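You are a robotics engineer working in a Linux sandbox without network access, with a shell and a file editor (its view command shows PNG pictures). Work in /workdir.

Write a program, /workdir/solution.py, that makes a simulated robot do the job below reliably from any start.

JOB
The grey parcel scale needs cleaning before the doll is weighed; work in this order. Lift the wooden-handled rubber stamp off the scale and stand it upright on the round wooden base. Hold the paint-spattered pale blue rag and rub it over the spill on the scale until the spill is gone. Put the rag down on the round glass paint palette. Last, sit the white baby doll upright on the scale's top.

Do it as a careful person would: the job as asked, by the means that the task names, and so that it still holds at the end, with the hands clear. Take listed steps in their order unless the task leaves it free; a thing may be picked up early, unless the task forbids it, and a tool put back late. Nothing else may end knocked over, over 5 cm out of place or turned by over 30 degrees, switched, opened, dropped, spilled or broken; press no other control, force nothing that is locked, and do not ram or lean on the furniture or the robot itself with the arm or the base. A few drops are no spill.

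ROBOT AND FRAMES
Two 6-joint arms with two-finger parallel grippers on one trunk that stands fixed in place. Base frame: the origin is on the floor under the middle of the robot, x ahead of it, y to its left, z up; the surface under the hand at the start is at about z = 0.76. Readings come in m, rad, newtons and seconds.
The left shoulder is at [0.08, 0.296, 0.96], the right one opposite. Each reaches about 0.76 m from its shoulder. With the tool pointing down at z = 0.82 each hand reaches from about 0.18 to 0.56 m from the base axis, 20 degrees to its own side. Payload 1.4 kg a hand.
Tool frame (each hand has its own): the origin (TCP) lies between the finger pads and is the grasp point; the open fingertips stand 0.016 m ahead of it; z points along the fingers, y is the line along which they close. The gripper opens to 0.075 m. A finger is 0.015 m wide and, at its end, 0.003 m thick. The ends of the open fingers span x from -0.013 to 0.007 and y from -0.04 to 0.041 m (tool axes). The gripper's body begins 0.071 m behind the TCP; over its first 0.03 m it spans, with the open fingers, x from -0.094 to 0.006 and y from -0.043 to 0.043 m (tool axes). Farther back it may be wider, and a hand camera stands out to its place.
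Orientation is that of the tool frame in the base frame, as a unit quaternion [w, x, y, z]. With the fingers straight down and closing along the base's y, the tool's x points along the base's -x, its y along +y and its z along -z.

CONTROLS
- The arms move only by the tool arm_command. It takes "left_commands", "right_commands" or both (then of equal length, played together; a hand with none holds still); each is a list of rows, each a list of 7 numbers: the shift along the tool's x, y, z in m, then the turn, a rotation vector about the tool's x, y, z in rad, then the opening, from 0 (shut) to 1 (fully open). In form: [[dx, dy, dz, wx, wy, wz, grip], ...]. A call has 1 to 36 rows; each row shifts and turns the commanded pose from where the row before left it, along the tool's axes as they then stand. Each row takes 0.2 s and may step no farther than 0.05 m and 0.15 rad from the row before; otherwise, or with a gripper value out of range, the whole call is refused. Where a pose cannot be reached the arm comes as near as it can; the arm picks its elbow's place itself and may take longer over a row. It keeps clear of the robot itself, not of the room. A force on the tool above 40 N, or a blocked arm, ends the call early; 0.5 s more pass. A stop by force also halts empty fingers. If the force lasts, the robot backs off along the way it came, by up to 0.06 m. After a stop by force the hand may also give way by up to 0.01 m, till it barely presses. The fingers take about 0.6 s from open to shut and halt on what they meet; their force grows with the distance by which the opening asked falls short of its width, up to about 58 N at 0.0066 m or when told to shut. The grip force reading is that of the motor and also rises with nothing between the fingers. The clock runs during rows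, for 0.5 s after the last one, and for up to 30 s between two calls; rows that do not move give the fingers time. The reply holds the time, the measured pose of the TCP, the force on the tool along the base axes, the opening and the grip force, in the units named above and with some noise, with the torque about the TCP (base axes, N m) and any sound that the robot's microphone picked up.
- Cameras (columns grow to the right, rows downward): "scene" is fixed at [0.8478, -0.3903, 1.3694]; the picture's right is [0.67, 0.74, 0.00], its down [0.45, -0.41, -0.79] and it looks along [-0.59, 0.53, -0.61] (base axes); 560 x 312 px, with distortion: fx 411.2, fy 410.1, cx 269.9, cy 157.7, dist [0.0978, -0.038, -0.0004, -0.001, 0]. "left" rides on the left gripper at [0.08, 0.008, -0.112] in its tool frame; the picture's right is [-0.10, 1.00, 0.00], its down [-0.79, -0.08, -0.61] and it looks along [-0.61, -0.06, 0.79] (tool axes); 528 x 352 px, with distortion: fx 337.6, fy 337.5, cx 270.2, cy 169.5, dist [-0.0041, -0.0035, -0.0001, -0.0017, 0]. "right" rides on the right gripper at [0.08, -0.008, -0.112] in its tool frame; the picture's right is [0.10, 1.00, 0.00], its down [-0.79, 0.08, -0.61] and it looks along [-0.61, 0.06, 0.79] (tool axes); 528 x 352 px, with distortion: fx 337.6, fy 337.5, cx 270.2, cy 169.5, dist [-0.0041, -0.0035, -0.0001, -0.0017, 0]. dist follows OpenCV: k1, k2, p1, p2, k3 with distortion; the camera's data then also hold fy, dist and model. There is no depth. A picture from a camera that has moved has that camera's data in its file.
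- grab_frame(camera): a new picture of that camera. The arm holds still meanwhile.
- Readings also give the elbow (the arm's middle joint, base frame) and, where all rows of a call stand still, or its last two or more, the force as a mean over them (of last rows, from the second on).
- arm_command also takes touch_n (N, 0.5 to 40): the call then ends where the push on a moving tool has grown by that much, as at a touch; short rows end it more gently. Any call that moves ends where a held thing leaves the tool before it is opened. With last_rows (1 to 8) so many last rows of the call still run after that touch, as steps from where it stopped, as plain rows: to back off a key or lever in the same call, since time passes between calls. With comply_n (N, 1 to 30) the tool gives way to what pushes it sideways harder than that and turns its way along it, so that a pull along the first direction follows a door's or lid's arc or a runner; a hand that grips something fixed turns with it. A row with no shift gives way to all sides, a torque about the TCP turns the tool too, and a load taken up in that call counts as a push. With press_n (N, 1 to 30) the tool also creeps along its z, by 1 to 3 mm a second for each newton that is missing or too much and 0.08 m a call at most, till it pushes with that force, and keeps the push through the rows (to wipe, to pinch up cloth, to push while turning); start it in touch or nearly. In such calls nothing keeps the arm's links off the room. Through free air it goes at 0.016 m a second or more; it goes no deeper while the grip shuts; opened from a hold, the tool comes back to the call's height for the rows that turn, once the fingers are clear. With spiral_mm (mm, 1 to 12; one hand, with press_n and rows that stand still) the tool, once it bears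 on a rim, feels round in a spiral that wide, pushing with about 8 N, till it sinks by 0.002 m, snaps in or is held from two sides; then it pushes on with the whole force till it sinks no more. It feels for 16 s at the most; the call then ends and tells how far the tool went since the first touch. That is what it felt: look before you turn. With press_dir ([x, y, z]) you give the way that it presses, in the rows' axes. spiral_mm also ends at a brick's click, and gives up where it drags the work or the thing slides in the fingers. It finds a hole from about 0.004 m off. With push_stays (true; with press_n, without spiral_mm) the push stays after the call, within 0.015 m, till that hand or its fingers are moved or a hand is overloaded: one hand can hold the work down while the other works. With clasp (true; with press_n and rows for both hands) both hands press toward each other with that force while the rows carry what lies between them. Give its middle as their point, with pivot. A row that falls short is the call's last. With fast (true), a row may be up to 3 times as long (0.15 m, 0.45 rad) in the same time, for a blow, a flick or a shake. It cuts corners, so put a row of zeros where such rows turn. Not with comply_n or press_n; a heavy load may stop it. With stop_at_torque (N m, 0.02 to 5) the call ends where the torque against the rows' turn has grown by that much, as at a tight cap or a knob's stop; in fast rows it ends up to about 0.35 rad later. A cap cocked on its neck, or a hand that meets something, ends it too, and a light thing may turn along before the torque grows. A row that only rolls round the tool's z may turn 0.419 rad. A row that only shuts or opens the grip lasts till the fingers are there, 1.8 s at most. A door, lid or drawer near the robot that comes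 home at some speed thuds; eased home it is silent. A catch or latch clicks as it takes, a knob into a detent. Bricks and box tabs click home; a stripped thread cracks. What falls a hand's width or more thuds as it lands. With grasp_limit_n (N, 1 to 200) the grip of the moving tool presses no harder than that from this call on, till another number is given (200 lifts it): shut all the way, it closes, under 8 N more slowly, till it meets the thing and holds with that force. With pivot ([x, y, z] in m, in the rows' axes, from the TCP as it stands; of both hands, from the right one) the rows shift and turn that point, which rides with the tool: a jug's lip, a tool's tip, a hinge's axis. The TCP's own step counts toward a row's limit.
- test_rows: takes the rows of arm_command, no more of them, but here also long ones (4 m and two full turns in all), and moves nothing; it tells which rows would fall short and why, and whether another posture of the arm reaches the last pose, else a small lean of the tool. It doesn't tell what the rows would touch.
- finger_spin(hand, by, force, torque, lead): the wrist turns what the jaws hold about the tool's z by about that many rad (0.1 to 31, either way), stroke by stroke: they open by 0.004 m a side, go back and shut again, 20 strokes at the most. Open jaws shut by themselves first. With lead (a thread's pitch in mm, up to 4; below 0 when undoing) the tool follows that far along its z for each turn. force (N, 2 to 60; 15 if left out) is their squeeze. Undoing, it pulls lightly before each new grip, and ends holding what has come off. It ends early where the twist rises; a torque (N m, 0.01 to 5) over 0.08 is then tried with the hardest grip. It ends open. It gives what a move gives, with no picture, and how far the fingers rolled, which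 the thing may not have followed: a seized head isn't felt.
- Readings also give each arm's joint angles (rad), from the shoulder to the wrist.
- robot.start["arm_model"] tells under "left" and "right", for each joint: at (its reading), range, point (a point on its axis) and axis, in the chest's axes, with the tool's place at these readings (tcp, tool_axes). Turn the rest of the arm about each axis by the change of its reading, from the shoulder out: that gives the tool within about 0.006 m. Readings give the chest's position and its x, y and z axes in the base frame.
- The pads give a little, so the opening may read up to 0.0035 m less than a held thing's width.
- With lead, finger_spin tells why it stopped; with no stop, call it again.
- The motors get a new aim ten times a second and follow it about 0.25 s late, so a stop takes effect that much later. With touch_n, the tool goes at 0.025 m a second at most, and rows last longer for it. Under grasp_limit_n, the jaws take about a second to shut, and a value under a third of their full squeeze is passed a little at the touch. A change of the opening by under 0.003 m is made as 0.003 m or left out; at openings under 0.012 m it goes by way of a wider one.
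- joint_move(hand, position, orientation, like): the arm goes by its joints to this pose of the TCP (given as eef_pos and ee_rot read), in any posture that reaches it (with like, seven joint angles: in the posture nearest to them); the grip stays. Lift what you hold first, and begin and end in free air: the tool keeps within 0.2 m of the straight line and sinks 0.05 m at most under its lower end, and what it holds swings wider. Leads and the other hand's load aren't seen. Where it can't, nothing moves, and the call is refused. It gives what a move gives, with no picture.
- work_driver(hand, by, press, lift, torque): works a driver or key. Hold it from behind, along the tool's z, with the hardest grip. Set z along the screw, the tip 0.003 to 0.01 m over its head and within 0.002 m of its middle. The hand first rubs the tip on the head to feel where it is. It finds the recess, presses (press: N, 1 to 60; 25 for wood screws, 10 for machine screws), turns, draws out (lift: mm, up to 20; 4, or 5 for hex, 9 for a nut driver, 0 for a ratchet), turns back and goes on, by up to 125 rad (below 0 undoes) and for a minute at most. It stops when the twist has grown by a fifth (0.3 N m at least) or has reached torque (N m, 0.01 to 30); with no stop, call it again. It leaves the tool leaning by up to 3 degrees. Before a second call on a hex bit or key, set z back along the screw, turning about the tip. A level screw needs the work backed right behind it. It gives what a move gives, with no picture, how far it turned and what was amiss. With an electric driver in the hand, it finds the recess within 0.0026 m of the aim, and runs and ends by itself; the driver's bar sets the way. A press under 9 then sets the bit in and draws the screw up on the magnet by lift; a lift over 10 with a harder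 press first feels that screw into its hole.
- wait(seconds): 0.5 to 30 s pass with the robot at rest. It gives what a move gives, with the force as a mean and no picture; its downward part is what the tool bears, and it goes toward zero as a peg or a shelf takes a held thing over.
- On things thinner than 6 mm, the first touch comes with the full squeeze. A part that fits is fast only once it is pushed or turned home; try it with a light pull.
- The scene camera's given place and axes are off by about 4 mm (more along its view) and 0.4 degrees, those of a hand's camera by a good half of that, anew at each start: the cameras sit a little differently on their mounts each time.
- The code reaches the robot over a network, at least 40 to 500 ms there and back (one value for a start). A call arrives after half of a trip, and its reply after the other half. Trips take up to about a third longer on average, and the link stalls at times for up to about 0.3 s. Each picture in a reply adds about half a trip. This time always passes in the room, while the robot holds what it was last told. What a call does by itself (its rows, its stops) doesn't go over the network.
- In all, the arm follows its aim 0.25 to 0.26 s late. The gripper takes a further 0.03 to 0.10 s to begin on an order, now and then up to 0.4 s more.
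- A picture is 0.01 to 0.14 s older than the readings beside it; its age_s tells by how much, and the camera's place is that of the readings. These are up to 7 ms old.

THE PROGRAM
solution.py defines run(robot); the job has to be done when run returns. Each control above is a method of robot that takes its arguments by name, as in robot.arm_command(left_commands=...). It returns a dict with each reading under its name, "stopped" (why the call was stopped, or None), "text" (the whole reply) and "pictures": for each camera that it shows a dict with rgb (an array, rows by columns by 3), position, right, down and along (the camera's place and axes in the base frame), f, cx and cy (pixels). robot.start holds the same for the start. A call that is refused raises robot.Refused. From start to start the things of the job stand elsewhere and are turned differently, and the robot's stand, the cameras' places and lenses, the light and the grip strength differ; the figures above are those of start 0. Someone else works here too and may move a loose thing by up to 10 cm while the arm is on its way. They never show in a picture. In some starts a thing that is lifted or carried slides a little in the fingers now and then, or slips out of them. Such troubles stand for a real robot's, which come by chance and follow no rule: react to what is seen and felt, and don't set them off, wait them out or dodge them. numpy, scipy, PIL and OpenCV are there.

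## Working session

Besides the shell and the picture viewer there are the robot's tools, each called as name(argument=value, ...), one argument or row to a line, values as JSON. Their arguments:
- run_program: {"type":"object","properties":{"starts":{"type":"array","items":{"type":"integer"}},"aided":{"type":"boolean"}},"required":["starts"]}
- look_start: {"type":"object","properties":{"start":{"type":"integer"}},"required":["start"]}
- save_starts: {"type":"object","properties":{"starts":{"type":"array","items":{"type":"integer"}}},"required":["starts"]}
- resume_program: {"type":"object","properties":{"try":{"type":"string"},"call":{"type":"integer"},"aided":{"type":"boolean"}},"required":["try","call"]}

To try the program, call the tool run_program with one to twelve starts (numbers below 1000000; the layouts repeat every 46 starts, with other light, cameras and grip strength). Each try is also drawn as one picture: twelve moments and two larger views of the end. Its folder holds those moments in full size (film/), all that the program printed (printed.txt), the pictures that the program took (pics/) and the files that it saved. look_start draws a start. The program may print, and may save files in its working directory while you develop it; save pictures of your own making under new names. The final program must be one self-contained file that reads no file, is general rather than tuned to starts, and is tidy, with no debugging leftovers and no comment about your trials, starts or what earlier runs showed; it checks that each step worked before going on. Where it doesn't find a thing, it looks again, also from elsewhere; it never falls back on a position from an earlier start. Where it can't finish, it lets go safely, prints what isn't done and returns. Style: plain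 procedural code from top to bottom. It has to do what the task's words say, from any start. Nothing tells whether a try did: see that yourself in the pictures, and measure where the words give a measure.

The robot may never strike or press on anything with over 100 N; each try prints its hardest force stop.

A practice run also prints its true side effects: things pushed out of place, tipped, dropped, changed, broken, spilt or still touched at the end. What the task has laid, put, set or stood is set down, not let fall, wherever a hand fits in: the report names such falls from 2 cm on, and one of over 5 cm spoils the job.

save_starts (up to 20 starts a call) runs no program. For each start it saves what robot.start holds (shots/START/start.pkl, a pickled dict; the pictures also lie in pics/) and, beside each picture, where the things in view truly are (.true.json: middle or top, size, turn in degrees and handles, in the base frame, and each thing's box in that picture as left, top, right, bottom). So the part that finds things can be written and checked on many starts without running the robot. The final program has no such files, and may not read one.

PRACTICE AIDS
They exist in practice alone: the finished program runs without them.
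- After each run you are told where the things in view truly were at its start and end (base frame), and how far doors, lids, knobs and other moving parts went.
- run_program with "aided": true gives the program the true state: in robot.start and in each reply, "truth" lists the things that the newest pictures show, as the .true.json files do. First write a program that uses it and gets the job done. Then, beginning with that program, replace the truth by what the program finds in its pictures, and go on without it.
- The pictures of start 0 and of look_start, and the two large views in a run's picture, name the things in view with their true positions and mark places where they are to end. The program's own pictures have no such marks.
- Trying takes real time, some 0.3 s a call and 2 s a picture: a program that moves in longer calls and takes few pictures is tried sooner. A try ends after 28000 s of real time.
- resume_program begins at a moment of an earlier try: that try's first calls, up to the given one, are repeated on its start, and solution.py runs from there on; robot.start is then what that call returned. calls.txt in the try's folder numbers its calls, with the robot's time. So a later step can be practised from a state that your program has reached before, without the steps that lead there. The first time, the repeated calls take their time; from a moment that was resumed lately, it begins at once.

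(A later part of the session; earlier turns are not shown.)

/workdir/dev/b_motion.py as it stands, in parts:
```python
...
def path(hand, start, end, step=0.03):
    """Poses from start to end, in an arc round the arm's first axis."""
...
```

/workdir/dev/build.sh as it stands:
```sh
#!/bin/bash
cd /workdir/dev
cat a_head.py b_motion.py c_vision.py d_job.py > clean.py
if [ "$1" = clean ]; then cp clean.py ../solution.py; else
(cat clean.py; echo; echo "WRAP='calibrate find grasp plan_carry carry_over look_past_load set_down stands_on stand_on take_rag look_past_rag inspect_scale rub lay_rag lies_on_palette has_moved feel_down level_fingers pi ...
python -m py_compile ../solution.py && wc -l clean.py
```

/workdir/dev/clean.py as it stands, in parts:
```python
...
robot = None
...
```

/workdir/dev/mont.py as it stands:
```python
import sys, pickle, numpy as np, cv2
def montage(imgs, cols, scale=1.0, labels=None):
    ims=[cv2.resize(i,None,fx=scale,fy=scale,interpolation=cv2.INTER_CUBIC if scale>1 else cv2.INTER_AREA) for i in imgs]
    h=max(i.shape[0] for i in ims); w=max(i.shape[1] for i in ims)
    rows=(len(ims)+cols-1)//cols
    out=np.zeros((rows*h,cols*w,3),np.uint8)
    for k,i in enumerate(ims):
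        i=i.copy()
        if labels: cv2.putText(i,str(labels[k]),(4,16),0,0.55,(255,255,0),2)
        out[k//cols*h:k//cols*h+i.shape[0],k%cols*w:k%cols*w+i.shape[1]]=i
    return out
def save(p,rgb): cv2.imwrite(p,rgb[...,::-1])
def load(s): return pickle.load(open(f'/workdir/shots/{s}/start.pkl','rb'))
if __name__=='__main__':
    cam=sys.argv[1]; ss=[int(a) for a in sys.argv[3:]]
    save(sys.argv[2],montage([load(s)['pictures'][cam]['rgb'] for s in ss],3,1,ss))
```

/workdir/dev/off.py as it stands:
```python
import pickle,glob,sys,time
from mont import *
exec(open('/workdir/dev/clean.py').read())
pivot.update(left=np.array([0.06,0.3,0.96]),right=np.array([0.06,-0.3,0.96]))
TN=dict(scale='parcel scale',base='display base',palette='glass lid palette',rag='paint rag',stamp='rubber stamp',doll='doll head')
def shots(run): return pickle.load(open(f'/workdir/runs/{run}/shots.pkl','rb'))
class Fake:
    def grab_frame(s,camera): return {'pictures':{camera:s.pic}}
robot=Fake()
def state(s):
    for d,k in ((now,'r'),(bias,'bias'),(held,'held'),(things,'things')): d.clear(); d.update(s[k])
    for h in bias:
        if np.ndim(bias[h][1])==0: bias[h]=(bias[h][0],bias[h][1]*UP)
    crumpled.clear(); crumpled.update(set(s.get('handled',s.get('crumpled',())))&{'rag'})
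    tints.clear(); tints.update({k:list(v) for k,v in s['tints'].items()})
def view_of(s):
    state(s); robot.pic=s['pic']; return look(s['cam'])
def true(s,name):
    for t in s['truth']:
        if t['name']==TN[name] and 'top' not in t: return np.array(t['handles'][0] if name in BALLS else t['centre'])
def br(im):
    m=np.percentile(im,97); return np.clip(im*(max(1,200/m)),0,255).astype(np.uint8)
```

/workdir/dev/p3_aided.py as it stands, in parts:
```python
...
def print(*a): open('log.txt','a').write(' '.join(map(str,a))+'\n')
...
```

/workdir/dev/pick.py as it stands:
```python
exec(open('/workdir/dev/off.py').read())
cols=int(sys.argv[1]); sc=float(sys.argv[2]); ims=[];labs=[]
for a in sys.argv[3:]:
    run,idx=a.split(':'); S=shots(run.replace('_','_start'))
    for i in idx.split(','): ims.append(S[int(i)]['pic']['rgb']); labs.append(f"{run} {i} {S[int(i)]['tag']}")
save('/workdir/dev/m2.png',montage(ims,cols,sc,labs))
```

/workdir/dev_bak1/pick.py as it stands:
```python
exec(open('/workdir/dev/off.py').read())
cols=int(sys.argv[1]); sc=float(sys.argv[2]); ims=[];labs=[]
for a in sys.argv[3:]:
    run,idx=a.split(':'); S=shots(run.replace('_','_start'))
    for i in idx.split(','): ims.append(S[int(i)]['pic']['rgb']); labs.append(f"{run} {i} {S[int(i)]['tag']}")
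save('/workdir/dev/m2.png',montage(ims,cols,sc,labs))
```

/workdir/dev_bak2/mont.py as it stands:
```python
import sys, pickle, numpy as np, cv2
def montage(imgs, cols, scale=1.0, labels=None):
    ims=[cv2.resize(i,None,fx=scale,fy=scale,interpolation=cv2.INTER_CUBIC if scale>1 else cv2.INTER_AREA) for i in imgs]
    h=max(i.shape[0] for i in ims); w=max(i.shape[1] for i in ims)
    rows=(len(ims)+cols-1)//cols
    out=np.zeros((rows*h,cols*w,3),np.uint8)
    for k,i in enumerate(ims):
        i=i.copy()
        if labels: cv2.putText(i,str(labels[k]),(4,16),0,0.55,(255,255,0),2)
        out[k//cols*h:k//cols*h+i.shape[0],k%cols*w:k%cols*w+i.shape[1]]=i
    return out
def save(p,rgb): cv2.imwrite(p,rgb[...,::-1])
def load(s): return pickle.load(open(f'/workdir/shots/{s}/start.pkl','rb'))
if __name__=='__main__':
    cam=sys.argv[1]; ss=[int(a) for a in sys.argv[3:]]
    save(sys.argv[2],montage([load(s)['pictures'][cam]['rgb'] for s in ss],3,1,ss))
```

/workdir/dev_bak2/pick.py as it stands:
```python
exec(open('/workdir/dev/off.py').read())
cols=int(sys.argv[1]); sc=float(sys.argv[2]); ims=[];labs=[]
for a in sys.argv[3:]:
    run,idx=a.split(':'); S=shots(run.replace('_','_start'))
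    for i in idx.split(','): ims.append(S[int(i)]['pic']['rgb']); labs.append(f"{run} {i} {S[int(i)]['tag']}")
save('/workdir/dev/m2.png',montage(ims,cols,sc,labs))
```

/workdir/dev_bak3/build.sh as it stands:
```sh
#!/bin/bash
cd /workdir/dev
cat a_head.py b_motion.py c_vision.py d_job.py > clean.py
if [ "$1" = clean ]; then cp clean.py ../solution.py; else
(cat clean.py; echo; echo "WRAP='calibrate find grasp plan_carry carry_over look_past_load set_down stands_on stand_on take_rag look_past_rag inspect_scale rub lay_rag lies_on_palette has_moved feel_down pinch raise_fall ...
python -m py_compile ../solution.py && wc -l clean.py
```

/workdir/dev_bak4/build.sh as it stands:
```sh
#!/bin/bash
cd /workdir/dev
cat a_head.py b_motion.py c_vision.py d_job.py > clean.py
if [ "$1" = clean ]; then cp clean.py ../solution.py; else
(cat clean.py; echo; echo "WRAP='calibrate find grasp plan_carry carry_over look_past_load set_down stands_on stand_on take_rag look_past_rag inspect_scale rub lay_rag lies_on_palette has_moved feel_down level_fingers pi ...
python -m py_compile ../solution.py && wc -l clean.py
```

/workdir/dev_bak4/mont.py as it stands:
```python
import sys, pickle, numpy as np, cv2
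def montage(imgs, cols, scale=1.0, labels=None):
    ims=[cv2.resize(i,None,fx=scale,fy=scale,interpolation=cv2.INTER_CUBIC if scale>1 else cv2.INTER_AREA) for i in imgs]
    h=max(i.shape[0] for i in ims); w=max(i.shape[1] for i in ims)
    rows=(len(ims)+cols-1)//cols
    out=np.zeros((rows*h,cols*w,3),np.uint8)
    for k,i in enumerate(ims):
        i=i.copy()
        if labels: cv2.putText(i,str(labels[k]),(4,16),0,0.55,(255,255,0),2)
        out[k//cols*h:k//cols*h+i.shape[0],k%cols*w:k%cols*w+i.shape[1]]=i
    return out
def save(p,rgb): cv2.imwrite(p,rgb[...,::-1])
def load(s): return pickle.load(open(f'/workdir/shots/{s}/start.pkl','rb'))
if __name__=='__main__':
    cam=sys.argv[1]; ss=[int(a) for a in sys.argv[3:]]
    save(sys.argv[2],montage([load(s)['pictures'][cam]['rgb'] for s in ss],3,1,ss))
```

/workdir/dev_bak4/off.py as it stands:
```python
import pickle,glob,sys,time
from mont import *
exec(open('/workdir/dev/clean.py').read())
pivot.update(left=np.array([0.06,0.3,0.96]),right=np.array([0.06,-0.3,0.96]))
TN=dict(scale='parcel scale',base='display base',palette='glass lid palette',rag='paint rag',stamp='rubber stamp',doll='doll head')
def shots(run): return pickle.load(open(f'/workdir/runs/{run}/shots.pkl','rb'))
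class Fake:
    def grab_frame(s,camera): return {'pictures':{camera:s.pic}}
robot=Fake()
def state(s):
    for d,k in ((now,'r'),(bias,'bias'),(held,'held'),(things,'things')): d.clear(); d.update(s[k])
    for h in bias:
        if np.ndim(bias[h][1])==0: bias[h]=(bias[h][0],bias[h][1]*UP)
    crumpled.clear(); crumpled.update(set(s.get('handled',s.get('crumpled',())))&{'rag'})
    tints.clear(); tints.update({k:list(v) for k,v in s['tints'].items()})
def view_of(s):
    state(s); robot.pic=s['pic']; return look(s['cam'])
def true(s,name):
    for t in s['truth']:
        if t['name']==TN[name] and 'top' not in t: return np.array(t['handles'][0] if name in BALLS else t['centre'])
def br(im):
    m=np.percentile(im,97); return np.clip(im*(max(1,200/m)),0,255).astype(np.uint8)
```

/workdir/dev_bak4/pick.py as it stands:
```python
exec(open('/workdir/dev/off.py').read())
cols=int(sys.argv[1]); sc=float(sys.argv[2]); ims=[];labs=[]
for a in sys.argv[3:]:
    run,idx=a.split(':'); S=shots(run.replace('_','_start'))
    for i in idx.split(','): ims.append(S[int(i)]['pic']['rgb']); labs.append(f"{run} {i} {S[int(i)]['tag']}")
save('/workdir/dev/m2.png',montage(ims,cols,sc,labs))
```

```bash
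cd /workdir; ls runs/034_start40/ runs/034_start40/pics | head -150; tail -60 runs/034_start40/calls.txt | cut -c1-160
```

```text
runs/034_start40/:
calls.txt
film
film.png
pics
printed.txt
solution.py

runs/034_start40/pics:
000_left.json
000_left.png
000_right.json
000_right.png
000_scene.json
000_scene.png
004_scene.json
004_scene.png
008_left.json
008_left.png
010_left.json
010_left.png
014_right.json
014_right.png
017_right.json
017_right.png
019_right.json
019_right.png
021_right.json
021_right.png
029_right.json
029_right.png
031_right.json
031_right.png
035_right.json
035_right.png
038_right.json
038_right.png
046_right.json
046_right.png
047_scene.json
047_scene.png
051_scene.json
051_scene.png
076_right.json
076_right.png
081_left.json
081_left.png
086_left.json
086_left.png
088_scene.json
088_scene.png
105_right.json
105_right.png
107_right.json
107_right.png
112_left.json
112_left.png
118_scene.json
118_scene.png
138_right.json
138_right.png
141_right.json
141_right.png
144_left.json
144_left.png
149_scene.json
149_scene.png
155_left.json
155_left.png
159_right.json
159_right.png
161_right.json
161_right.png
163_right.json
163_right.png
166_right.json
166_right.png
169_right.json
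169_right.png
171_right.json
171_right.png
173_right.json
173_right.png
177_right.json
177_right.png
179_right.json
179_right.png
181_right.json
181_right.png
184_right.json
184_right.png
186_right.json
186_right.png
189_right.json
189_right.png
103 129.9 s arm_command
104 130.8 s arm_command
105 131.6 s arm_command
106 132.5 s arm_command
107 133.3 s arm_command
108 134.2 s arm_command
109 142.1 s arm_command
110 149.9 s arm_command
111 155.6 s arm_command
112 157.2 s arm_command
113 158.3 s arm_command
114 161.5 s arm_command
115 165.6 s arm_command
116 165.8 s grab_frame
117 167.5 s arm_command
118 167.7 s grab_frame
119 171.9 s arm_command
120 174.5 s arm_command
121 174.6 s grab_frame
122 175.1 s test_rows
123 177.8 s arm_command
124 178.7 s arm_command
125 178.8 s grab_frame
126 181.4 s arm_command
127 182.8 s arm_command
128 184.4 s arm_command
129 185.6 s arm_command
130 187.9 s arm_command
131 188.0 s grab_frame
132 190.3 s arm_command
133 194.4 s arm_command
134 194.5 s grab_frame
135 196.6 s arm_command
136 196.7 s grab_frame
137 198.6 s arm_command
138 198.7 s grab_frame
139 200.9 s arm_command
140 201.0 s grab_frame
141 201.9 s test_rows
142 203.3 s arm_command
143 203.5 s grab_frame
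144 206.0 s arm_command
145 206.2 s grab_frame
146 208.4 s arm_command
147 208.5 s grab_frame
148 209.4 s test_rows
149 212.3 s arm_command
150 212.5 s grab_frame
151 214.4 s arm_command
152 214.6 s grab_frame
153 216.7 s arm_command
154 216.8 s grab_frame
155 217.7 s test_rows
156 220.0 s arm_command
157 220.1 s grab_frame
158 222.0 s arm_command
159 222.2 s grab_frame
160 224.3 s arm_command
161 224.4 s grab_frame
162 227.0 s arm_command
```

```bash
cd /workdir; dev/build.sh; python - <<'E'
import sys; sys.path.insert(0,'dev')
from mont import *
fs=['019_right','021_right','161_right','163_right','166_right','169_right']
ims=[cv2.imread(f'runs/034_start40/pics/{f}.png')[...,::-1] for f in fs]
save('dev/m2.png',montage(ims,3,1.0,fs))
E
```

```text
1107 clean.py
```

View /workdir/dev/m2.png

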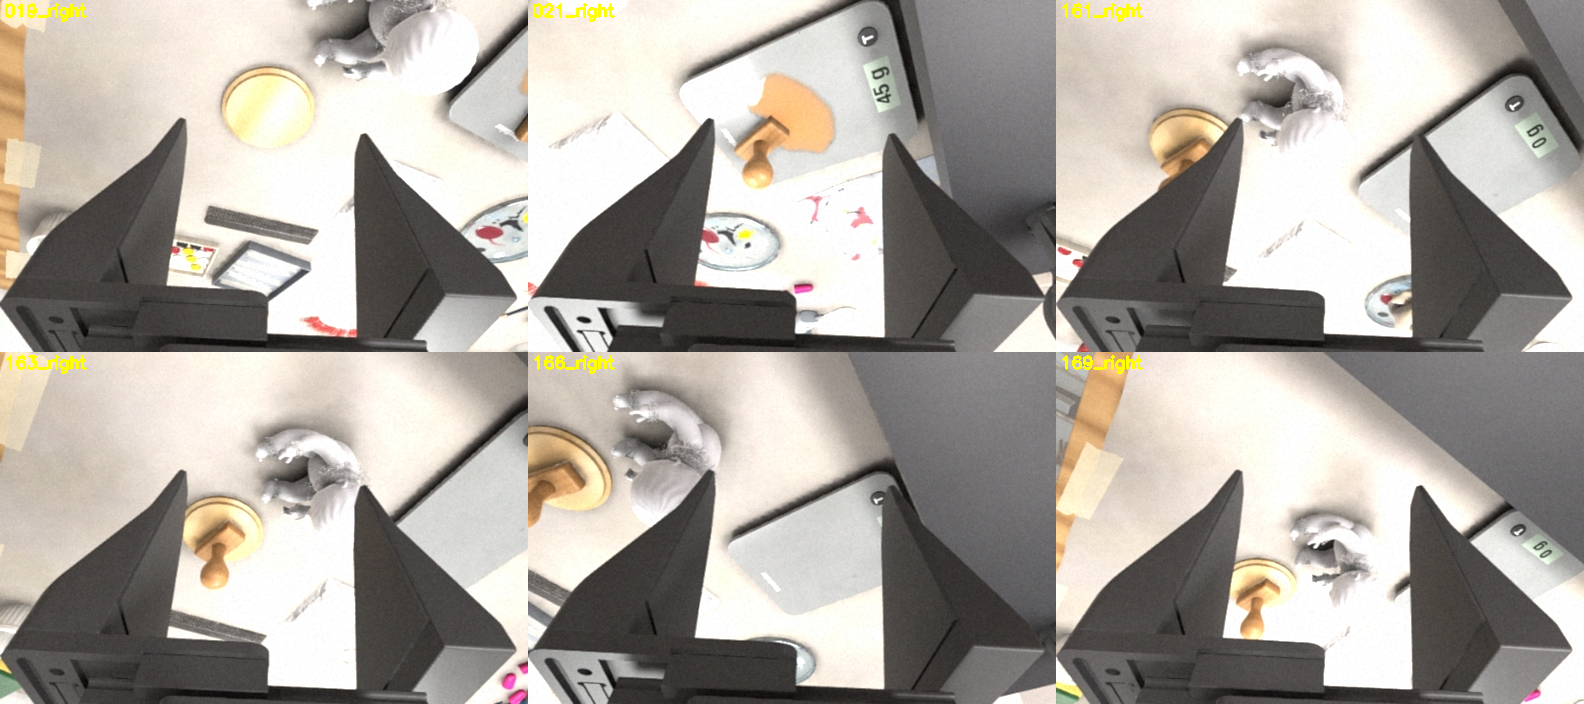

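run_program(
  starts=[40],
  aided=true,
)

```text
start 40: the program ran to its end; ended at 310 s after 231 calls; force stops 0; side effects: none; picture: runs/035_start40/film.png
truly, at the start (base frame, m): rubber stamp middle [0.335, 0.127, 0.817], turned -160.0 degrees; display base top [0.479, -0.129, 0.771], turned -176.0 degrees; paint rag middle [0.253, 0.358, 0.761], its own corners [[0.143, 0.451, 0.761], [0.158, 0.254, 0.761], [0.356, 0.268, 0.761], [0.341, 0.465, 0.761]], 100% lying open; glass lid palette middle [0.501, 0.32, 0.768], turned 174.0 degrees; baby doll middle [0.33, -0.08, 0.795], turned -141.0 degrees; parcel scale pan top [0.298, 0.12, 0.778], turned -90.0 degrees; doll head middle [0.331, -0.082, 0.86], turned to -0.0 degrees (shut 0.0, open 90.0); doll left arm middle [0.368, -0.072, 0.805], turned to -0.0 degrees (shut 0.0, open 60.0); parcel scale tare button middle [0.194, 0.065, 0.779], slid to -0.0 (shut 0.0, open 0.002); doll right arm middle [0.315, -0.116, 0.805], turned to -0.0 degrees (shut 0.0, open 60.0); parcel scale middle [0.28, 0.12, 0.769], turned -90.0 degrees; doll left leg middle [0.369, -0.088, 0.771], turned to -0.0 degrees (shut 0.0, open 80.0); doll right leg middle [0.33, -0.12, 0.771], turned to -0.0 degrees (shut 0.0, open 80.0); display base middle [0.479, -0.129, 0.766], turned -176.0 degrees; moss bag middle [0.529, 0.09, 0.77]; silicone finger cap middle [0.448, 0.507, 0.767], turned 161.0 degrees
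truly, at the end (base frame, m): rubber stamp middle [0.483, -0.131, 0.811], turned 166.0 degrees; display base top [0.479, -0.129, 0.771], turned -176.0 degrees; paint rag middle [0.514, 0.323, 0.786], its own corners [[0.499, 0.349, 0.779], [0.455, 0.33, 0.775], [0.503, 0.338, 0.777], [0.491, 0.373, 0.777]], 23% lying open; glass lid palette middle [0.501, 0.32, 0.768], turned 174.0 degrees; baby doll middle [0.33, -0.08, 0.795], turned -141.0 degrees; parcel scale pan top [0.298, 0.12, 0.778], turned -90.0 degrees; silicone finger cap middle [0.448, 0.507, 0.767], turned 161.0 degrees; silicone finger cap middle [0.5, 0.523, 0.767], turned -137.0 degrees; parcel scale middle [0.28, 0.12, 0.769], turned -90.0 degrees; doll right arm middle [0.315, -0.116, 0.805], turned to -0.0 degrees (shut 0.0, open 60.0); silicone finger cap middle [0.53, 0.601, 0.767], turned -161.0 degrees; doll head middle [0.331, -0.082, 0.86], turned to -0.0 degrees (shut 0.0, open 90.0); doll right leg middle [0.33, -0.12, 0.771], turned to -0.0 degrees (shut 0.0, open 80.0); parcel scale tare button middle [0.194, 0.065, 0.779], slid to -0.0 (shut 0.0, open 0.002)
truly, parts that move: doll head turns from 0 (shut) to 90 (open) degrees: -0 at the start, -0 to -0 on the way, -0 at the end; doll left arm turns from 0 (shut) to 60 (open) degrees: -0 at the start, -0 to -0 on the way, -0 at the end; parcel scale tare button slides from 0 (shut) to 2 (open) mm: -0 at the start, -0 to -0 on the way, -0 at the end; doll right arm turns from 0 (shut) to 60 (open) degrees: -0 at the start, -0 to -0 on the way, -0 at the end; doll left leg turns from 0 (shut) to 80 (open) degrees: -0 at the start, -0 to -0 on the way, -0 at the end; doll right leg turns from 0 (shut) to 80 (open) degrees: -0 at the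 start, -0 to -0 on the way, -0 at the end; glue gun trigger turns from 0 (shut) to 17 (open) degrees: -0 at the start, -0 to -0 on the way, -0 at the end
Done: find the things
Done: stand the stamp on the wooden base
Done: wipe the spill off the scale
Done: put the rag on the palette
Not done: sit the doll on the scale
```

```bash
cd /workdir; grep -n -i "doll\|rag" runs/035_start40/log.txt | cut -c1-220 | head -90
```

```text
4:   6.7 spot rag #0 scene [0.258, 0.359, 0.762, 0.066] r [0.54] other 0.24 shift None err [5 1 1] 0.4s
5:   6.7 spot doll #0 scene [0.335, -0.08, 0.86, 0.0] r [0.94] other 0.51 shift None err [4 2 0] 0.6s
19:  23.2 > find doll right
20:  27.0  spot doll #4 right [0.331, -0.076, 0.861, 0.0] r [0.67] other None shift [-5  4  1] err [0 6 1] 0.7s
35:  44.0  < grasp True tcp [0.339, 0.133, 0.833] op 0.0302 26.9 Fz 0.6 rubber stamp:[0.335, 0.126, 0.817] tilt 0 baby doll:[0.33, -0.08, 0.795] tilt 0
46:  57.5  < carry_over True tcp [0.481, -0.119, 0.861] op 0.0302 27.1 Fz 0.1 rubber stamp:[0.479, -0.133, 0.849] tilt 0 baby doll:[0.33, -0.08, 0.795] tilt 0
50:  75.2  < set_down None tcp [0.457, -0.128, 0.876] op 0.0745 0.2 Fz -0.3 rubber stamp:[0.483, -0.131, 0.811] tilt 0 baby doll:[0.33, -0.08, 0.795] tilt 0
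58:  81.4 > take_rag left
59:  81.4  > find rag left
60:  83.0   spot rag #14 left [0.264, 0.365, 0.763, 0.023] r [0.42] other 0.3 shift [6 6 1] err [11  7  2] 0.3s
62:  86.6  spot rag #15 left [0.261, 0.367, 0.763, 0.067] r [0.49] other 0.27 shift [-3  2 -1] err [8 9 2] 0.3s
63:  88.4  > has_moved rag
64:  88.4   spot rag #16 scene [0.258, 0.358, 0.762, 0.059] r [0.34] other 0.13 shift [-3 -8 -1] err [5 0 1] 0.3s
70:  95.8  MOVED paint rag [0.253 0.358 0.761] -> [0.254 0.355 0.768] None None
71: 104.2 < take_rag True tcp [0.263, 0.365, 0.945] op 0.0023 7.8 Fz -1.9
79: 115.6  > look_past_rag left scale
81: 118.0  < look_past_rag True tcp [0.228, 0.28, 0.978] op 0.0023 7.7 Fz -0.8
95: 167.9  > look_past_rag left scale
97: 170.3  < look_past_rag True tcp [0.226, 0.279, 0.976] op 0.0023 8.4 Fz 1.6
110: 205.2 > lay_rag left
111: 205.2  > look_past_rag left palette
113: 207.0  < look_past_rag True tcp [0.32, 0.419, 0.975] op 0.0023 7.9 Fz -2.1
117: 213.8  MOVED paint rag [0.501 0.329 0.786] -> [0.516 0.321 0.786] None None
121: 219.8 < lay_rag True tcp [0.398, 0.323, 0.976] op 0.0751 0.0 Fz 3.4
122: 222.5 > stand_on right doll scale 0.035
126: 226.6  > find doll right
127: 228.8   spot doll #31 right [0.332, -0.076, 0.861, -0.0] r [0.67] other None shift [ 1  0 -1] err [1 6 1] 0.7s
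129: 228.8  > plan_carry right doll scale
131: 228.8  > grasp right doll <(3, 3)>
132: 231.4   MISS doll #32 right  r [0] other 0.17 shift None err None 0.8s
133: 231.4  < grasp False tcp [0.307, -0.095, 0.951] op 0.0745 0.1 Fz 1.9 rubber stamp:[0.483, -0.131, 0.811] tilt 0 baby doll:[0.33, -0.08, 0.795] tilt 0
137: 235.0  > find doll right
138: 237.2   spot doll #34 right [0.331, -0.075, 0.861, 0.0] r [0.71] other None shift [0 0 1] err [0 7 1] 0.7s
140: 237.2  > plan_carry right doll scale
142: 237.2  > grasp right doll <(3, 3)>
143: 239.9   spot doll #35 right [0.334, -0.073, 0.855, 0.0] r [0.72] other None shift [ 3  3 -7] err [ 3  9 -5] 0.7s
144: 243.2   MISS doll #36 right  r [0] other 0.15 shift None err None 0.9s
145: 243.2  < grasp False tcp [0.321, -0.084, 0.9] op 0.0745 0.1 Fz 0.5 rubber stamp:[0.483, -0.131, 0.811] tilt 0 baby doll:[0.33, -0.08, 0.795] tilt 0
149: 248.3  > find doll right
150: 250.5   spot doll #38 right [0.325, -0.08, 0.868, -0.0] r [0.4] other None shift [-8 -7 14] err [-6  2  8] 0.8s
152: 250.5  > plan_carry right doll scale
154: 250.5  > grasp right doll <(3, 3)>
155: 253.1   MISS doll #39 right  r [0] other 0.14 shift None err None 0.8s
156: 253.1  < grasp False tcp [0.301, -0.1, 0.959] op 0.0745 0.1 Fz 2.2 rubber stamp:[0.483, -0.131, 0.811] tilt 0 baby doll:[0.33, -0.08, 0.795] tilt 0
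160: 256.7  > find doll right
161: 259.1   spot doll #41 right [0.328, -0.079, 0.867, -0.0] r [0.42] other None shift [ 2  1 -1] err [-3  3  7] 0.7s
163: 259.1  > plan_carry right doll scale
165: 259.1  > grasp right doll <(3, 3)>
166: 261.8   spot doll #42 right [0.334, -0.072, 0.854, 0.0] r [0.6] other None shift [  6   7 -13] err [ 3 10 -6] 0.8s
167: 265.4   spot doll #43 right [0.328, -0.075, 0.859, -0.0] r [0.55] other 0.08 shift [-6 -3  5] err [-3  7 -1] 0.8s
168: 268.3   MISS doll #44 right  r [0] other 0.1 shift None err None 0.8s
169: 268.3  < grasp False tcp [0.316, -0.086, 0.906] op 0.0745 0.0 Fz 0.6 rubber stamp:[0.483, -0.131, 0.811] tilt 0 baby doll:[0.33, -0.08, 0.795] tilt 0
173: 272.9  > find doll right
174: 275.3   MISS doll #46 right  r [0] other 0.06 shift None err None 0.7s
175: 277.4   MISS doll #47 right  r [0] other 0.37 shift None err None 0.6s
176: 279.6   MISS doll #48 right  r [0] other 0.24 shift None err None 0.6s
177: 282.2   MISS doll #49 right  r [0] other 0.18 shift None err None 0.6s
178: 284.9   spot doll #50 right [0.33, -0.074, 0.861, -0.0] r [0.66] other 0.33 shift [1 1 2] err [-1  8  1] 0.7s
179: 287.1   MISS doll #51 right  r [0] other 0.36 shift None err None 0.8s
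180: 290.1   MISS doll #52 right  r [0] other 0.29 shift None err None 0.6s
181: 293.9   MISS doll #53 right  r [0] other 0.33 shift None err None 0.7s
182: 297.4   MISS doll #54 right  r [0] other 0.31 shift None err None 0.6s
183: 299.9   MISS doll #55 right  r [0] other 0.38 shift None err None 0.6s
184: 303.2   MISS doll #56 right  r [0] other 0.35 shift None err None 0.6s
185: 305.2   MISS doll #57 right  r [0] other 0.33 shift None err None 0.6s
186: 307.5   MISS doll #58 right  r [0] other 0.27 shift None err None 0.7s
```

```bash
cd /workdir/dev; python pick.py 4 0.9 035_40:31,32,35,36,38,39,42,43,44,46,50,51
```

```text
(no output)
```

View /workdir/dev/m2.png

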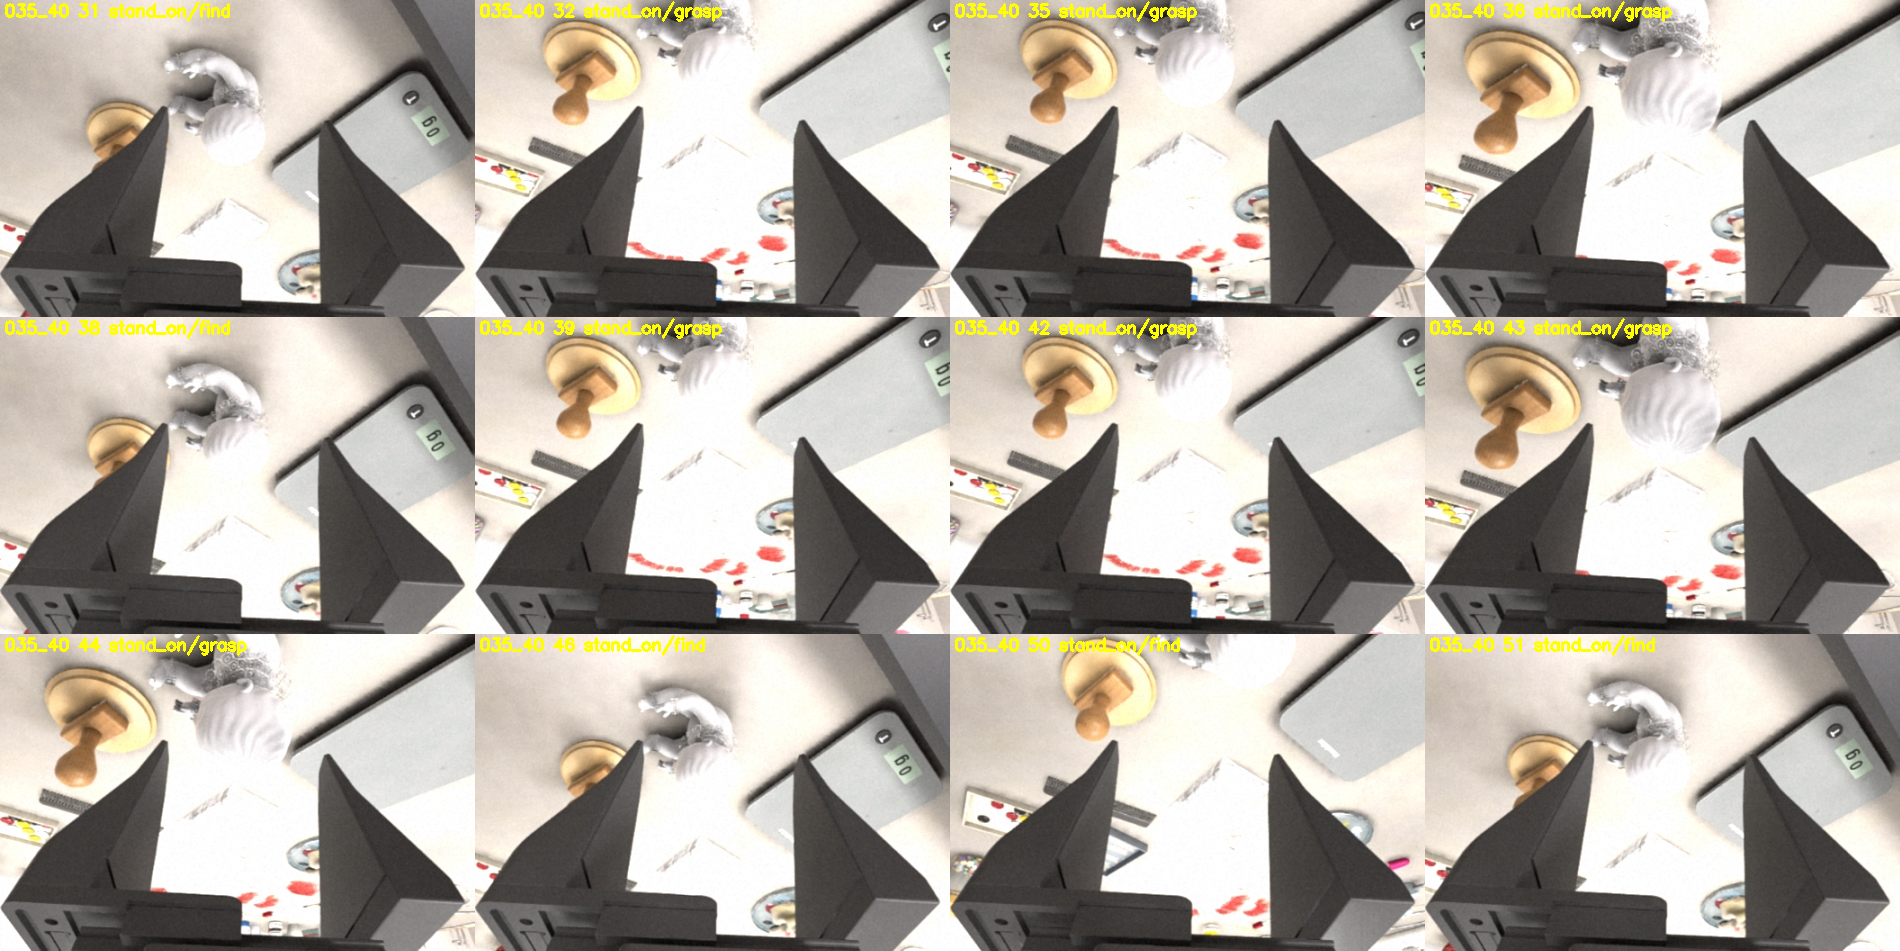

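```bash
cd /workdir; grep -n "grab_frame" runs/035_start40/calls.txt | tail -32 | head -12; cat > solution.py <<'E'
import numpy as np
def run(robot):
    for k in range(24):
        if k in (8,16): robot.wait(seconds=3)
        r=robot.grab_frame(camera="right"); p=r["pictures"]["right"]; im=p["rgb"]
        print(k, r.get("clock"), im.mean().round(1), (im.min(2)>=250).mean().round(3), im[:60,:60].mean((0,1)).round(1))
E
```

```text
141:141 207.2 s grab_frame
145:145 211.3 s grab_frame
151:151 220.0 s grab_frame
154:154 226.7 s grab_frame
156:156 228.9 s grab_frame
160:160 231.6 s grab_frame
163:163 235.1 s grab_frame
165:165 237.3 s grab_frame
169:169 240.0 s grab_frame
172:172 243.3 s grab_frame
176:176 248.4 s grab_frame
178:178 250.6 s grab_frame
```

resume_program(
  try="035_start40",
  call=155,
)

```text
start 40: the program ran to its end; ended at 242 s after 26 calls; force stops 0; side effects: none; picture: runs/036_start40/film.png
truly, at the start (base frame, m): rubber stamp middle [0.335, 0.127, 0.817], turned -160.0 degrees; display base top [0.479, -0.129, 0.771], turned -176.0 degrees; paint rag middle [0.253, 0.358, 0.761], its own corners [[0.143, 0.451, 0.761], [0.158, 0.254, 0.761], [0.356, 0.268, 0.761], [0.341, 0.465, 0.761]], 100% lying open; glass lid palette middle [0.501, 0.32, 0.768], turned 174.0 degrees; baby doll middle [0.33, -0.08, 0.795], turned -141.0 degrees; parcel scale pan top [0.298, 0.12, 0.778], turned -90.0 degrees; doll head middle [0.331, -0.082, 0.86], turned to -0.0 degrees (shut 0.0, open 90.0); doll left arm middle [0.368, -0.072, 0.805], turned to -0.0 degrees (shut 0.0, open 60.0); parcel scale tare button middle [0.194, 0.065, 0.779], slid to -0.0 (shut 0.0, open 0.002); doll right arm middle [0.315, -0.116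, 0.805], turned to -0.0 degrees (shut 0.0, open 60.0); parcel scale middle [0.28, 0.12, 0.769], turned -90.0 degrees; doll left leg middle [0.369, -0.088, 0.771], turned to -0.0 degrees (shut 0.0, open 80.0); doll right leg middle [0.33, -0.12, 0.771], turned to -0.0 degrees (shut 0.0, open 80.0); display base middle [0.479, -0.129, 0.766], turned -176.0 degrees; moss bag middle [0.529, 0.09, 0.77]; silicone finger cap middle [0.448, 0.507, 0.767], turned 161.0 degrees
truly, at the end (base frame, m): rubber stamp middle [0.483, -0.131, 0.811], turned 166.0 degrees; display base top [0.479, -0.129, 0.771], turned -176.0 degrees; paint rag middle [0.514, 0.323, 0.786], its own corners [[0.499, 0.349, 0.779], [0.455, 0.33, 0.775], [0.503, 0.338, 0.777], [0.491, 0.373, 0.777]], 23% lying open; glass lid palette middle [0.501, 0.32, 0.768], turned 174.0 degrees; baby doll middle [0.33, -0.08, 0.795], turned -141.0 degrees; parcel scale pan top [0.298, 0.12, 0.778], turned -90.0 degrees; doll head middle [0.331, -0.082, 0.86], turned to -0.0 degrees (shut 0.0, open 90.0); doll right arm middle [0.315, -0.116, 0.805], turned to -0.0 degrees (shut 0.0, open 60.0); doll left arm middle [0.368, -0.072, 0.805], turned to -0.0 degrees (shut 0.0, open 60.0); doll right leg middle [0.33, -0.12, 0.771], turned to -0.0 degrees (shut 0.0, open 80.0); doll left leg middle [0.369, -0.088, 0.771], turned to -0.0 degrees (shut 0.0, open 80.0); parcel scale tare button middle [0.194, 0.065, 0.779], slid to -0.0 (shut 0.0, open 0.002); display base middle [0.479, -0.129, 0.766], turned -176.0 degrees; silicone finger cap middle [0.448, 0.507, 0.767], turned 161.0 degrees; parcel scale middle [0.28, 0.12, 0.769], turned -90.0 degrees; silicone finger cap middle [0.5, 0.523, 0.767], turned -137.0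 degrees
truly, parts that move: doll head turns from 0 (shut) to 90 (open) degrees: -0 at the start, -0 to -0 on the way, -0 at the end; doll left arm turns from 0 (shut) to 60 (open) degrees: -0 at the start, -0 to -0 on the way, -0 at the end; parcel scale tare button slides from 0 (shut) to 2 (open) mm: -0 at the start, -0 to -0 on the way, -0 at the end; doll right arm turns from 0 (shut) to 60 (open) degrees: -0 at the start, -0 to -0 on the way, -0 at the end; doll left leg turns from 0 (shut) to 80 (open) degrees: -0 at the start, -0 to -0 on the way, -0 at the end; doll right leg turns from 0 (shut) to 80 (open) degrees: -0 at the start, -0 to -0 on the way, -0 at the end; glue gun trigger turns from 0 (shut) to 17 (open) degrees: -0 at the start, -0 to -0 on the way, -0 at the end; glue gun stand turns from 70 (shut) to 0 (open) degrees: 0 at the start, 0 to 0 on the way, 0 at the end
0 None 172.5 0.168 [223.7 211.7 200.9]
1 None 164.1 0.076 [209.6 198.6 188.6]
2 None 178.2 0.225 [234.6 222.2 211.2]
3 None 179.0 0.233 [236.1 223.7 212.6]
4 None 169.5 0.124 [218.5 207.  196.6]
5 None 166.5 0.097 [213.5 202.3 192. ]
6 None 159.3 0.05 [202.7 192.  182.3]
7 None 177.8 0.222 [233.9 221.6 210.5]
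8 None 168.5 0.115 [216.7 205.2 194.9]
9 None 163.9 0.075 [209.3 198.2 188.2]
10 None 166.6 0.098 [213.5 202.3 192.1]
11 None 177.4 0.22 [232.9 220.6 209.6]
12 None 175.1 0.196 [228.4 216.3 205.5]
13 None 177.8 0.222 [233.7 221.4 210.4]
14 None 178.0 0.224 [234.2 221.9 210.8]
15 None 175.5 0.201 [229.3 217.2 206.4]
16 None 166.8 0.099 [214.  202.7 192.6]
17 None 171.2 0.146 [221.2 209.7 199.2]
18 None 170.5 0.137 [220.2 208.5 198.1]
19 None 165.1 0.086 [211.3 200.2 190. ]
20 None 173.4 0.176 [225.4 213.6 202.9]
21 None 185.0 0.322 [247.8 237.  225.2]
22 None 177.4 0.219 [233.2 220.9 209.9]
23 None 186.1 0.343 [249.4 239.4 227.7]
```

```bash
cd /workdir; python - <<'E'
import glob,cv2,numpy as np,os,re
res={}
for d in sorted(glob.glob('runs/0[23]*_start*')):
    s=int(d.split('start')[1])
    if s in res: continue
    row=[]
    for cam in ('left','right','scene'):
        fs=sorted(glob.glob(f'{d}/pics/*_{cam}.png'))
        fs=[f for f in fs if not os.path.basename(f).startswith('000')]
        if not fs: row+= [np.nan,np.nan]; continue
        ims=[cv2.imread(f) for f in fs[:14]]
        row+=[np.mean([(i.min(2)>=250).mean() for i in ims]),np.mean([(i.max(2)>=253).mean() for i in ims])]
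    res[s]=row
for s,r in sorted(res.items(),key=lambda x:-np.nan_to_num(x[1][3]))[:25]: print(s,np.round(r,3))
print(len(res))
E
ls shots | wc -l; ls shots | tr '\n' ' '
```

```text
40 [0.    0.001 0.136 0.235 0.002 0.003]
41 [0.    0.    0.051 0.09  0.    0.   ]
2348 [0.    0.002 0.009 0.043 0.    0.001]
2486 [0.    0.    0.022 0.034 0.001 0.001]
2761 [0.001 0.001 0.    0.021 0.    0.   ]
2772 [0.    0.002 0.015 0.019 0.002 0.003]
2447 [0.002 0.005 0.008 0.018 0.    0.   ]
2822 [0.    0.001 0.004 0.012 0.006 0.007]
2440 [0.    0.002 0.008 0.009 0.003 0.009]
2813 [0.    0.    0.006 0.009 0.    0.   ]
39 [0.    0.    0.006 0.008 0.    0.   ]
75 [0.    0.    0.    0.006 0.016 0.031]
36 [0.001 0.003 0.002 0.005 0.    0.   ]
2395 [0.    0.    0.002 0.005 0.    0.   ]
23 [0.    0.001 0.001 0.005 0.001 0.005]
2767 [0.    0.    0.003 0.004 0.    0.   ]
2492 [0.    0.    0.002 0.003 0.    0.001]
21 [0.    0.    0.003 0.003 0.    0.   ]
2393 [0.    0.    0.001 0.003 0.    0.   ]
29 [0.    0.    0.001 0.003 0.001 0.002]
32 [0.    0.    0.001 0.002 0.    0.   ]
33 [0.    0.    0.    0.002 0.    0.   ]
2766 [0.    0.    0.    0.002 0.    0.   ]
2450 [0.    0.    0.001 0.002 0.001 0.001]
22 [0.    0.    0.001 0.002 0.002 0.003]
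73
20
0 1 10 11 12 13 14 15 16 17 18 19 2 3 4 5 6 7 8 9 
```

```bash
python - <<'E'
L=[s for s in range(3000,3200) if s%46 not in (44,45)]
for k in range(0,len(L),20): print(L[k:k+20])
E
```

```text
[3000, 3001, 3002, 3003, 3004, 3005, 3006, 3007, 3008, 3009, 3010, 3011, 3012, 3013, 3014, 3015, 3016, 3017, 3018, 3019]
[3020, 3021, 3022, 3023, 3024, 3025, 3026, 3027, 3028, 3029, 3030, 3031, 3032, 3033, 3036, 3037, 3038, 3039, 3040, 3041]
[3042, 3043, 3044, 3045, 3046, 3047, 3048, 3049, 3050, 3051, 3052, 3053, 3054, 3055, 3056, 3057, 3058, 3059, 3060, 3061]
[3062, 3063, 3064, 3065, 3066, 3067, 3068, 3069, 3070, 3071, 3072, 3073, 3074, 3075, 3076, 3077, 3078, 3079, 3082, 3083]
[3084, 3085, 3086, 3087, 3088, 3089, 3090, 3091, 3092, 3093, 3094, 3095, 3096, 3097, 3098, 3099, 3100, 3101, 3102, 3103]
[3104, 3105, 3106, 3107, 3108, 3109, 3110, 3111, 3112, 3113, 3114, 3115, 3116, 3117, 3118, 3119, 3120, 3121, 3122, 3123]
[3124, 3125, 3128, 3129, 3130, 3131, 3132, 3133, 3134, 3135, 3136, 3137, 3138, 3139, 3140, 3141, 3142, 3143, 3144, 3145]
[3146, 3147, 3148, 3149, 3150, 3151, 3152, 3153, 3154, 3155, 3156, 3157, 3158, 3159, 3160, 3161, 3162, 3163, 3164, 3165]
[3166, 3167, 3168, 3169, 3170, 3171, 3174, 3175, 3176, 3177, 3178, 3179, 3180, 3181, 3182, 3183, 3184, 3185, 3186, 3187]
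[3188, 3189, 3190, 3191, 3192, 3193, 3194, 3195, 3196, 3197, 3198, 3199]
```

save_starts(
  starts=[3000,3001,3002,3003,3004,3005,3006,3007,3008,3009,3010,3011,3012,3013,3014,3015,3016,3017,3018,3019],
)

```text
shots/3000: start.pkl, pics/000_scene.true.json, pics/000_right.true.json, pics/000_left.true.json
shots/3001: start.pkl, pics/000_scene.true.json, pics/000_right.true.json, pics/000_left.true.json
shots/3002: start.pkl, pics/000_scene.true.json, pics/000_right.true.json, pics/000_left.true.json
shots/3003: start.pkl, pics/000_scene.true.json, pics/000_right.true.json, pics/000_left.true.json
shots/3004: start.pkl, pics/000_scene.true.json, pics/000_right.true.json, pics/000_left.true.json
shots/3005: start.pkl, pics/000_scene.true.json, pics/000_right.true.json, pics/000_left.true.json
shots/3006: start.pkl, pics/000_scene.true.json, pics/000_right.true.json, pics/000_left.true.json
shots/3007: start.pkl, pics/000_scene.true.json, pics/000_right.true.json, pics/000_left.true.json
shots/3008: start.pkl, pics/000_scene.true.json, pics/000_right.true.json, pics/000_left.true.json
shots/3009: start.pkl, pics/000_scene.true.json, pics/000_right.true.json, pics/000_left.true.json
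shots/3010: start.pkl, pics/000_scene.true.json, pics/000_right.true.json, pics/000_left.true.json
shots/3011: start.pkl, pics/000_scene.true.json, pics/000_right.true.json, pics/000_left.true.json
shots/3012: start.pkl, pics/000_scene.true.json, pics/000_right.true.json, pics/000_left.true.json
shots/3013: start.pkl, pics/000_scene.true.json, pics/000_right.true.json, pics/000_left.true.json
shots/3014: start.pkl, pics/000_scene.true.json, pics/000_right.true.json, pics/000_left.true.json
shots/3015: start.pkl, pics/000_scene.true.json, pics/000_right.true.json, pics/000_left.true.json
shots/3016: start.pkl, pics/000_scene.true.json, pics/000_right.true.json, pics/000_left.true.json
shots/3017: start.pkl, pics/000_scene.true.json, pics/000_right.true.json, pics/000_left.true.json
shots/3018: start.pkl, pics/000_scene.true.json, pics/000_right.true.json, pics/000_left.true.json
shots/3019: start.pkl, pics/000_scene.true.json, pics/000_right.true.json, pics/000_left.true.json
```

save_starts(
  starts=[3020,3021,3022,3023,3024,3025,3026,3027,3028,3029,3030,3031,3032,3033,3036,3037,3038,3039,3040,3041],
)

```text
shots/3020: start.pkl, pics/000_scene.true.json, pics/000_right.true.json, pics/000_left.true.json
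shots/3021: start.pkl, pics/000_scene.true.json, pics/000_right.true.json, pics/000_left.true.json
shots/3022: start.pkl, pics/000_scene.true.json, pics/000_right.true.json, pics/000_left.true.json
shots/3023: start.pkl, pics/000_scene.true.json, pics/000_right.true.json, pics/000_left.true.json
shots/3024: start.pkl, pics/000_scene.true.json, pics/000_right.true.json, pics/000_left.true.json
shots/3025: start.pkl, pics/000_scene.true.json, pics/000_right.true.json, pics/000_left.true.json
shots/3026: start.pkl, pics/000_scene.true.json, pics/000_right.true.json, pics/000_left.true.json
shots/3027: start.pkl, pics/000_scene.true.json, pics/000_right.true.json, pics/000_left.true.json
shots/3028: start.pkl, pics/000_scene.true.json, pics/000_right.true.json, pics/000_left.true.json
shots/3029: start.pkl, pics/000_scene.true.json, pics/000_right.true.json, pics/000_left.true.json
shots/3030: start.pkl, pics/000_scene.true.json, pics/000_right.true.json, pics/000_left.true.json
shots/3031: start.pkl, pics/000_scene.true.json, pics/000_right.true.json, pics/000_left.true.json
shots/3032: start.pkl, pics/000_scene.true.json, pics/000_right.true.json, pics/000_left.true.json
shots/3033: start.pkl, pics/000_scene.true.json, pics/000_right.true.json, pics/000_left.true.json
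shots/3036: start.pkl, pics/000_scene.true.json, pics/000_right.true.json, pics/000_left.true.json
shots/3037: start.pkl, pics/000_scene.true.json, pics/000_right.true.json, pics/000_left.true.json
shots/3038: start.pkl, pics/000_scene.true.json, pics/000_right.true.json, pics/000_left.true.json
shots/3039: start.pkl, pics/000_scene.true.json, pics/000_right.true.json, pics/000_left.true.json
shots/3040: start.pkl, pics/000_scene.true.json, pics/000_right.true.json, pics/000_left.true.json
shots/3041: start.pkl, pics/000_scene.true.json, pics/000_right.true.json, pics/000_left.true.json
```

save_starts(
  starts=[3042,3043,3044,3045,3046,3047,3048,3049,3050,3051,3052,3053,3054,3055,3056,3057,3058,3059,3060,3061],
)

```text
shots/3042: start.pkl, pics/000_scene.true.json, pics/000_right.true.json, pics/000_left.true.json
shots/3043: start.pkl, pics/000_scene.true.json, pics/000_right.true.json, pics/000_left.true.json
shots/3044: start.pkl, pics/000_scene.true.json, pics/000_right.true.json, pics/000_left.true.json
shots/3045: start.pkl, pics/000_scene.true.json, pics/000_right.true.json, pics/000_left.true.json
shots/3046: start.pkl, pics/000_scene.true.json, pics/000_right.true.json, pics/000_left.true.json
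shots/3047: start.pkl, pics/000_scene.true.json, pics/000_right.true.json, pics/000_left.true.json
shots/3048: start.pkl, pics/000_scene.true.json, pics/000_right.true.json, pics/000_left.true.json
shots/3049: start.pkl, pics/000_scene.true.json, pics/000_right.true.json, pics/000_left.true.json
shots/3050: start.pkl, pics/000_scene.true.json, pics/000_right.true.json, pics/000_left.true.json
shots/3051: start.pkl, pics/000_scene.true.json, pics/000_right.true.json, pics/000_left.true.json
shots/3052: start.pkl, pics/000_scene.true.json, pics/000_right.true.json, pics/000_left.true.json
shots/3053: start.pkl, pics/000_scene.true.json, pics/000_right.true.json, pics/000_left.true.json
shots/3054: start.pkl, pics/000_scene.true.json, pics/000_right.true.json, pics/000_left.true.json
shots/3055: start.pkl, pics/000_scene.true.json, pics/000_right.true.json, pics/000_left.true.json
shots/3056: start.pkl, pics/000_scene.true.json, pics/000_right.true.json, pics/000_left.true.json
shots/3057: start.pkl, pics/000_scene.true.json, pics/000_right.true.json, pics/000_left.true.json
shots/3058: start.pkl, pics/000_scene.true.json, pics/000_right.true.json, pics/000_left.true.json
shots/3059: start.pkl, pics/000_scene.true.json, pics/000_right.true.json, pics/000_left.true.json
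shots/3060: start.pkl, pics/000_scene.true.json, pics/000_right.true.json, pics/000_left.true.json
shots/3061: start.pkl, pics/000_scene.true.json, pics/000_right.true.json, pics/000_left.true.json
```

save_starts(
  starts=[3062,3063,3064,3065,3066,3067,3068,3069,3070,3071,3072,3073,3074,3075,3076,3077,3078,3079,3082,3083],
)

```text
shots/3062: start.pkl, pics/000_scene.true.json, pics/000_right.true.json, pics/000_left.true.json
shots/3063: start.pkl, pics/000_scene.true.json, pics/000_right.true.json, pics/000_left.true.json
shots/3064: start.pkl, pics/000_scene.true.json, pics/000_right.true.json, pics/000_left.true.json
shots/3065: start.pkl, pics/000_scene.true.json, pics/000_right.true.json, pics/000_left.true.json
shots/3066: start.pkl, pics/000_scene.true.json, pics/000_right.true.json, pics/000_left.true.json
shots/3067: start.pkl, pics/000_scene.true.json, pics/000_right.true.json, pics/000_left.true.json
shots/3068: start.pkl, pics/000_scene.true.json, pics/000_right.true.json, pics/000_left.true.json
shots/3069: start.pkl, pics/000_scene.true.json, pics/000_right.true.json, pics/000_left.true.json
shots/3070: start.pkl, pics/000_scene.true.json, pics/000_right.true.json, pics/000_left.true.json
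shots/3071: start.pkl, pics/000_scene.true.json, pics/000_right.true.json, pics/000_left.true.json
shots/3072: start.pkl, pics/000_scene.true.json, pics/000_right.true.json, pics/000_left.true.json
shots/3073: start.pkl, pics/000_scene.true.json, pics/000_right.true.json, pics/000_left.true.json
shots/3074: start.pkl, pics/000_scene.true.json, pics/000_right.true.json, pics/000_left.true.json
shots/3075: start.pkl, pics/000_scene.true.json, pics/000_right.true.json, pics/000_left.true.json
shots/3076: start.pkl, pics/000_scene.true.json, pics/000_right.true.json, pics/000_left.true.json
shots/3077: start.pkl, pics/000_scene.true.json, pics/000_right.true.json, pics/000_left.true.json
shots/3078: start.pkl, pics/000_scene.true.json, pics/000_right.true.json, pics/000_left.true.json
shots/3079: start.pkl, pics/000_scene.true.json, pics/000_right.true.json, pics/000_left.true.json
shots/3082: start.pkl, pics/000_scene.true.json, pics/000_right.true.json, pics/000_left.true.json
shots/3083: start.pkl, pics/000_scene.true.json, pics/000_right.true.json, pics/000_left.true.json
```

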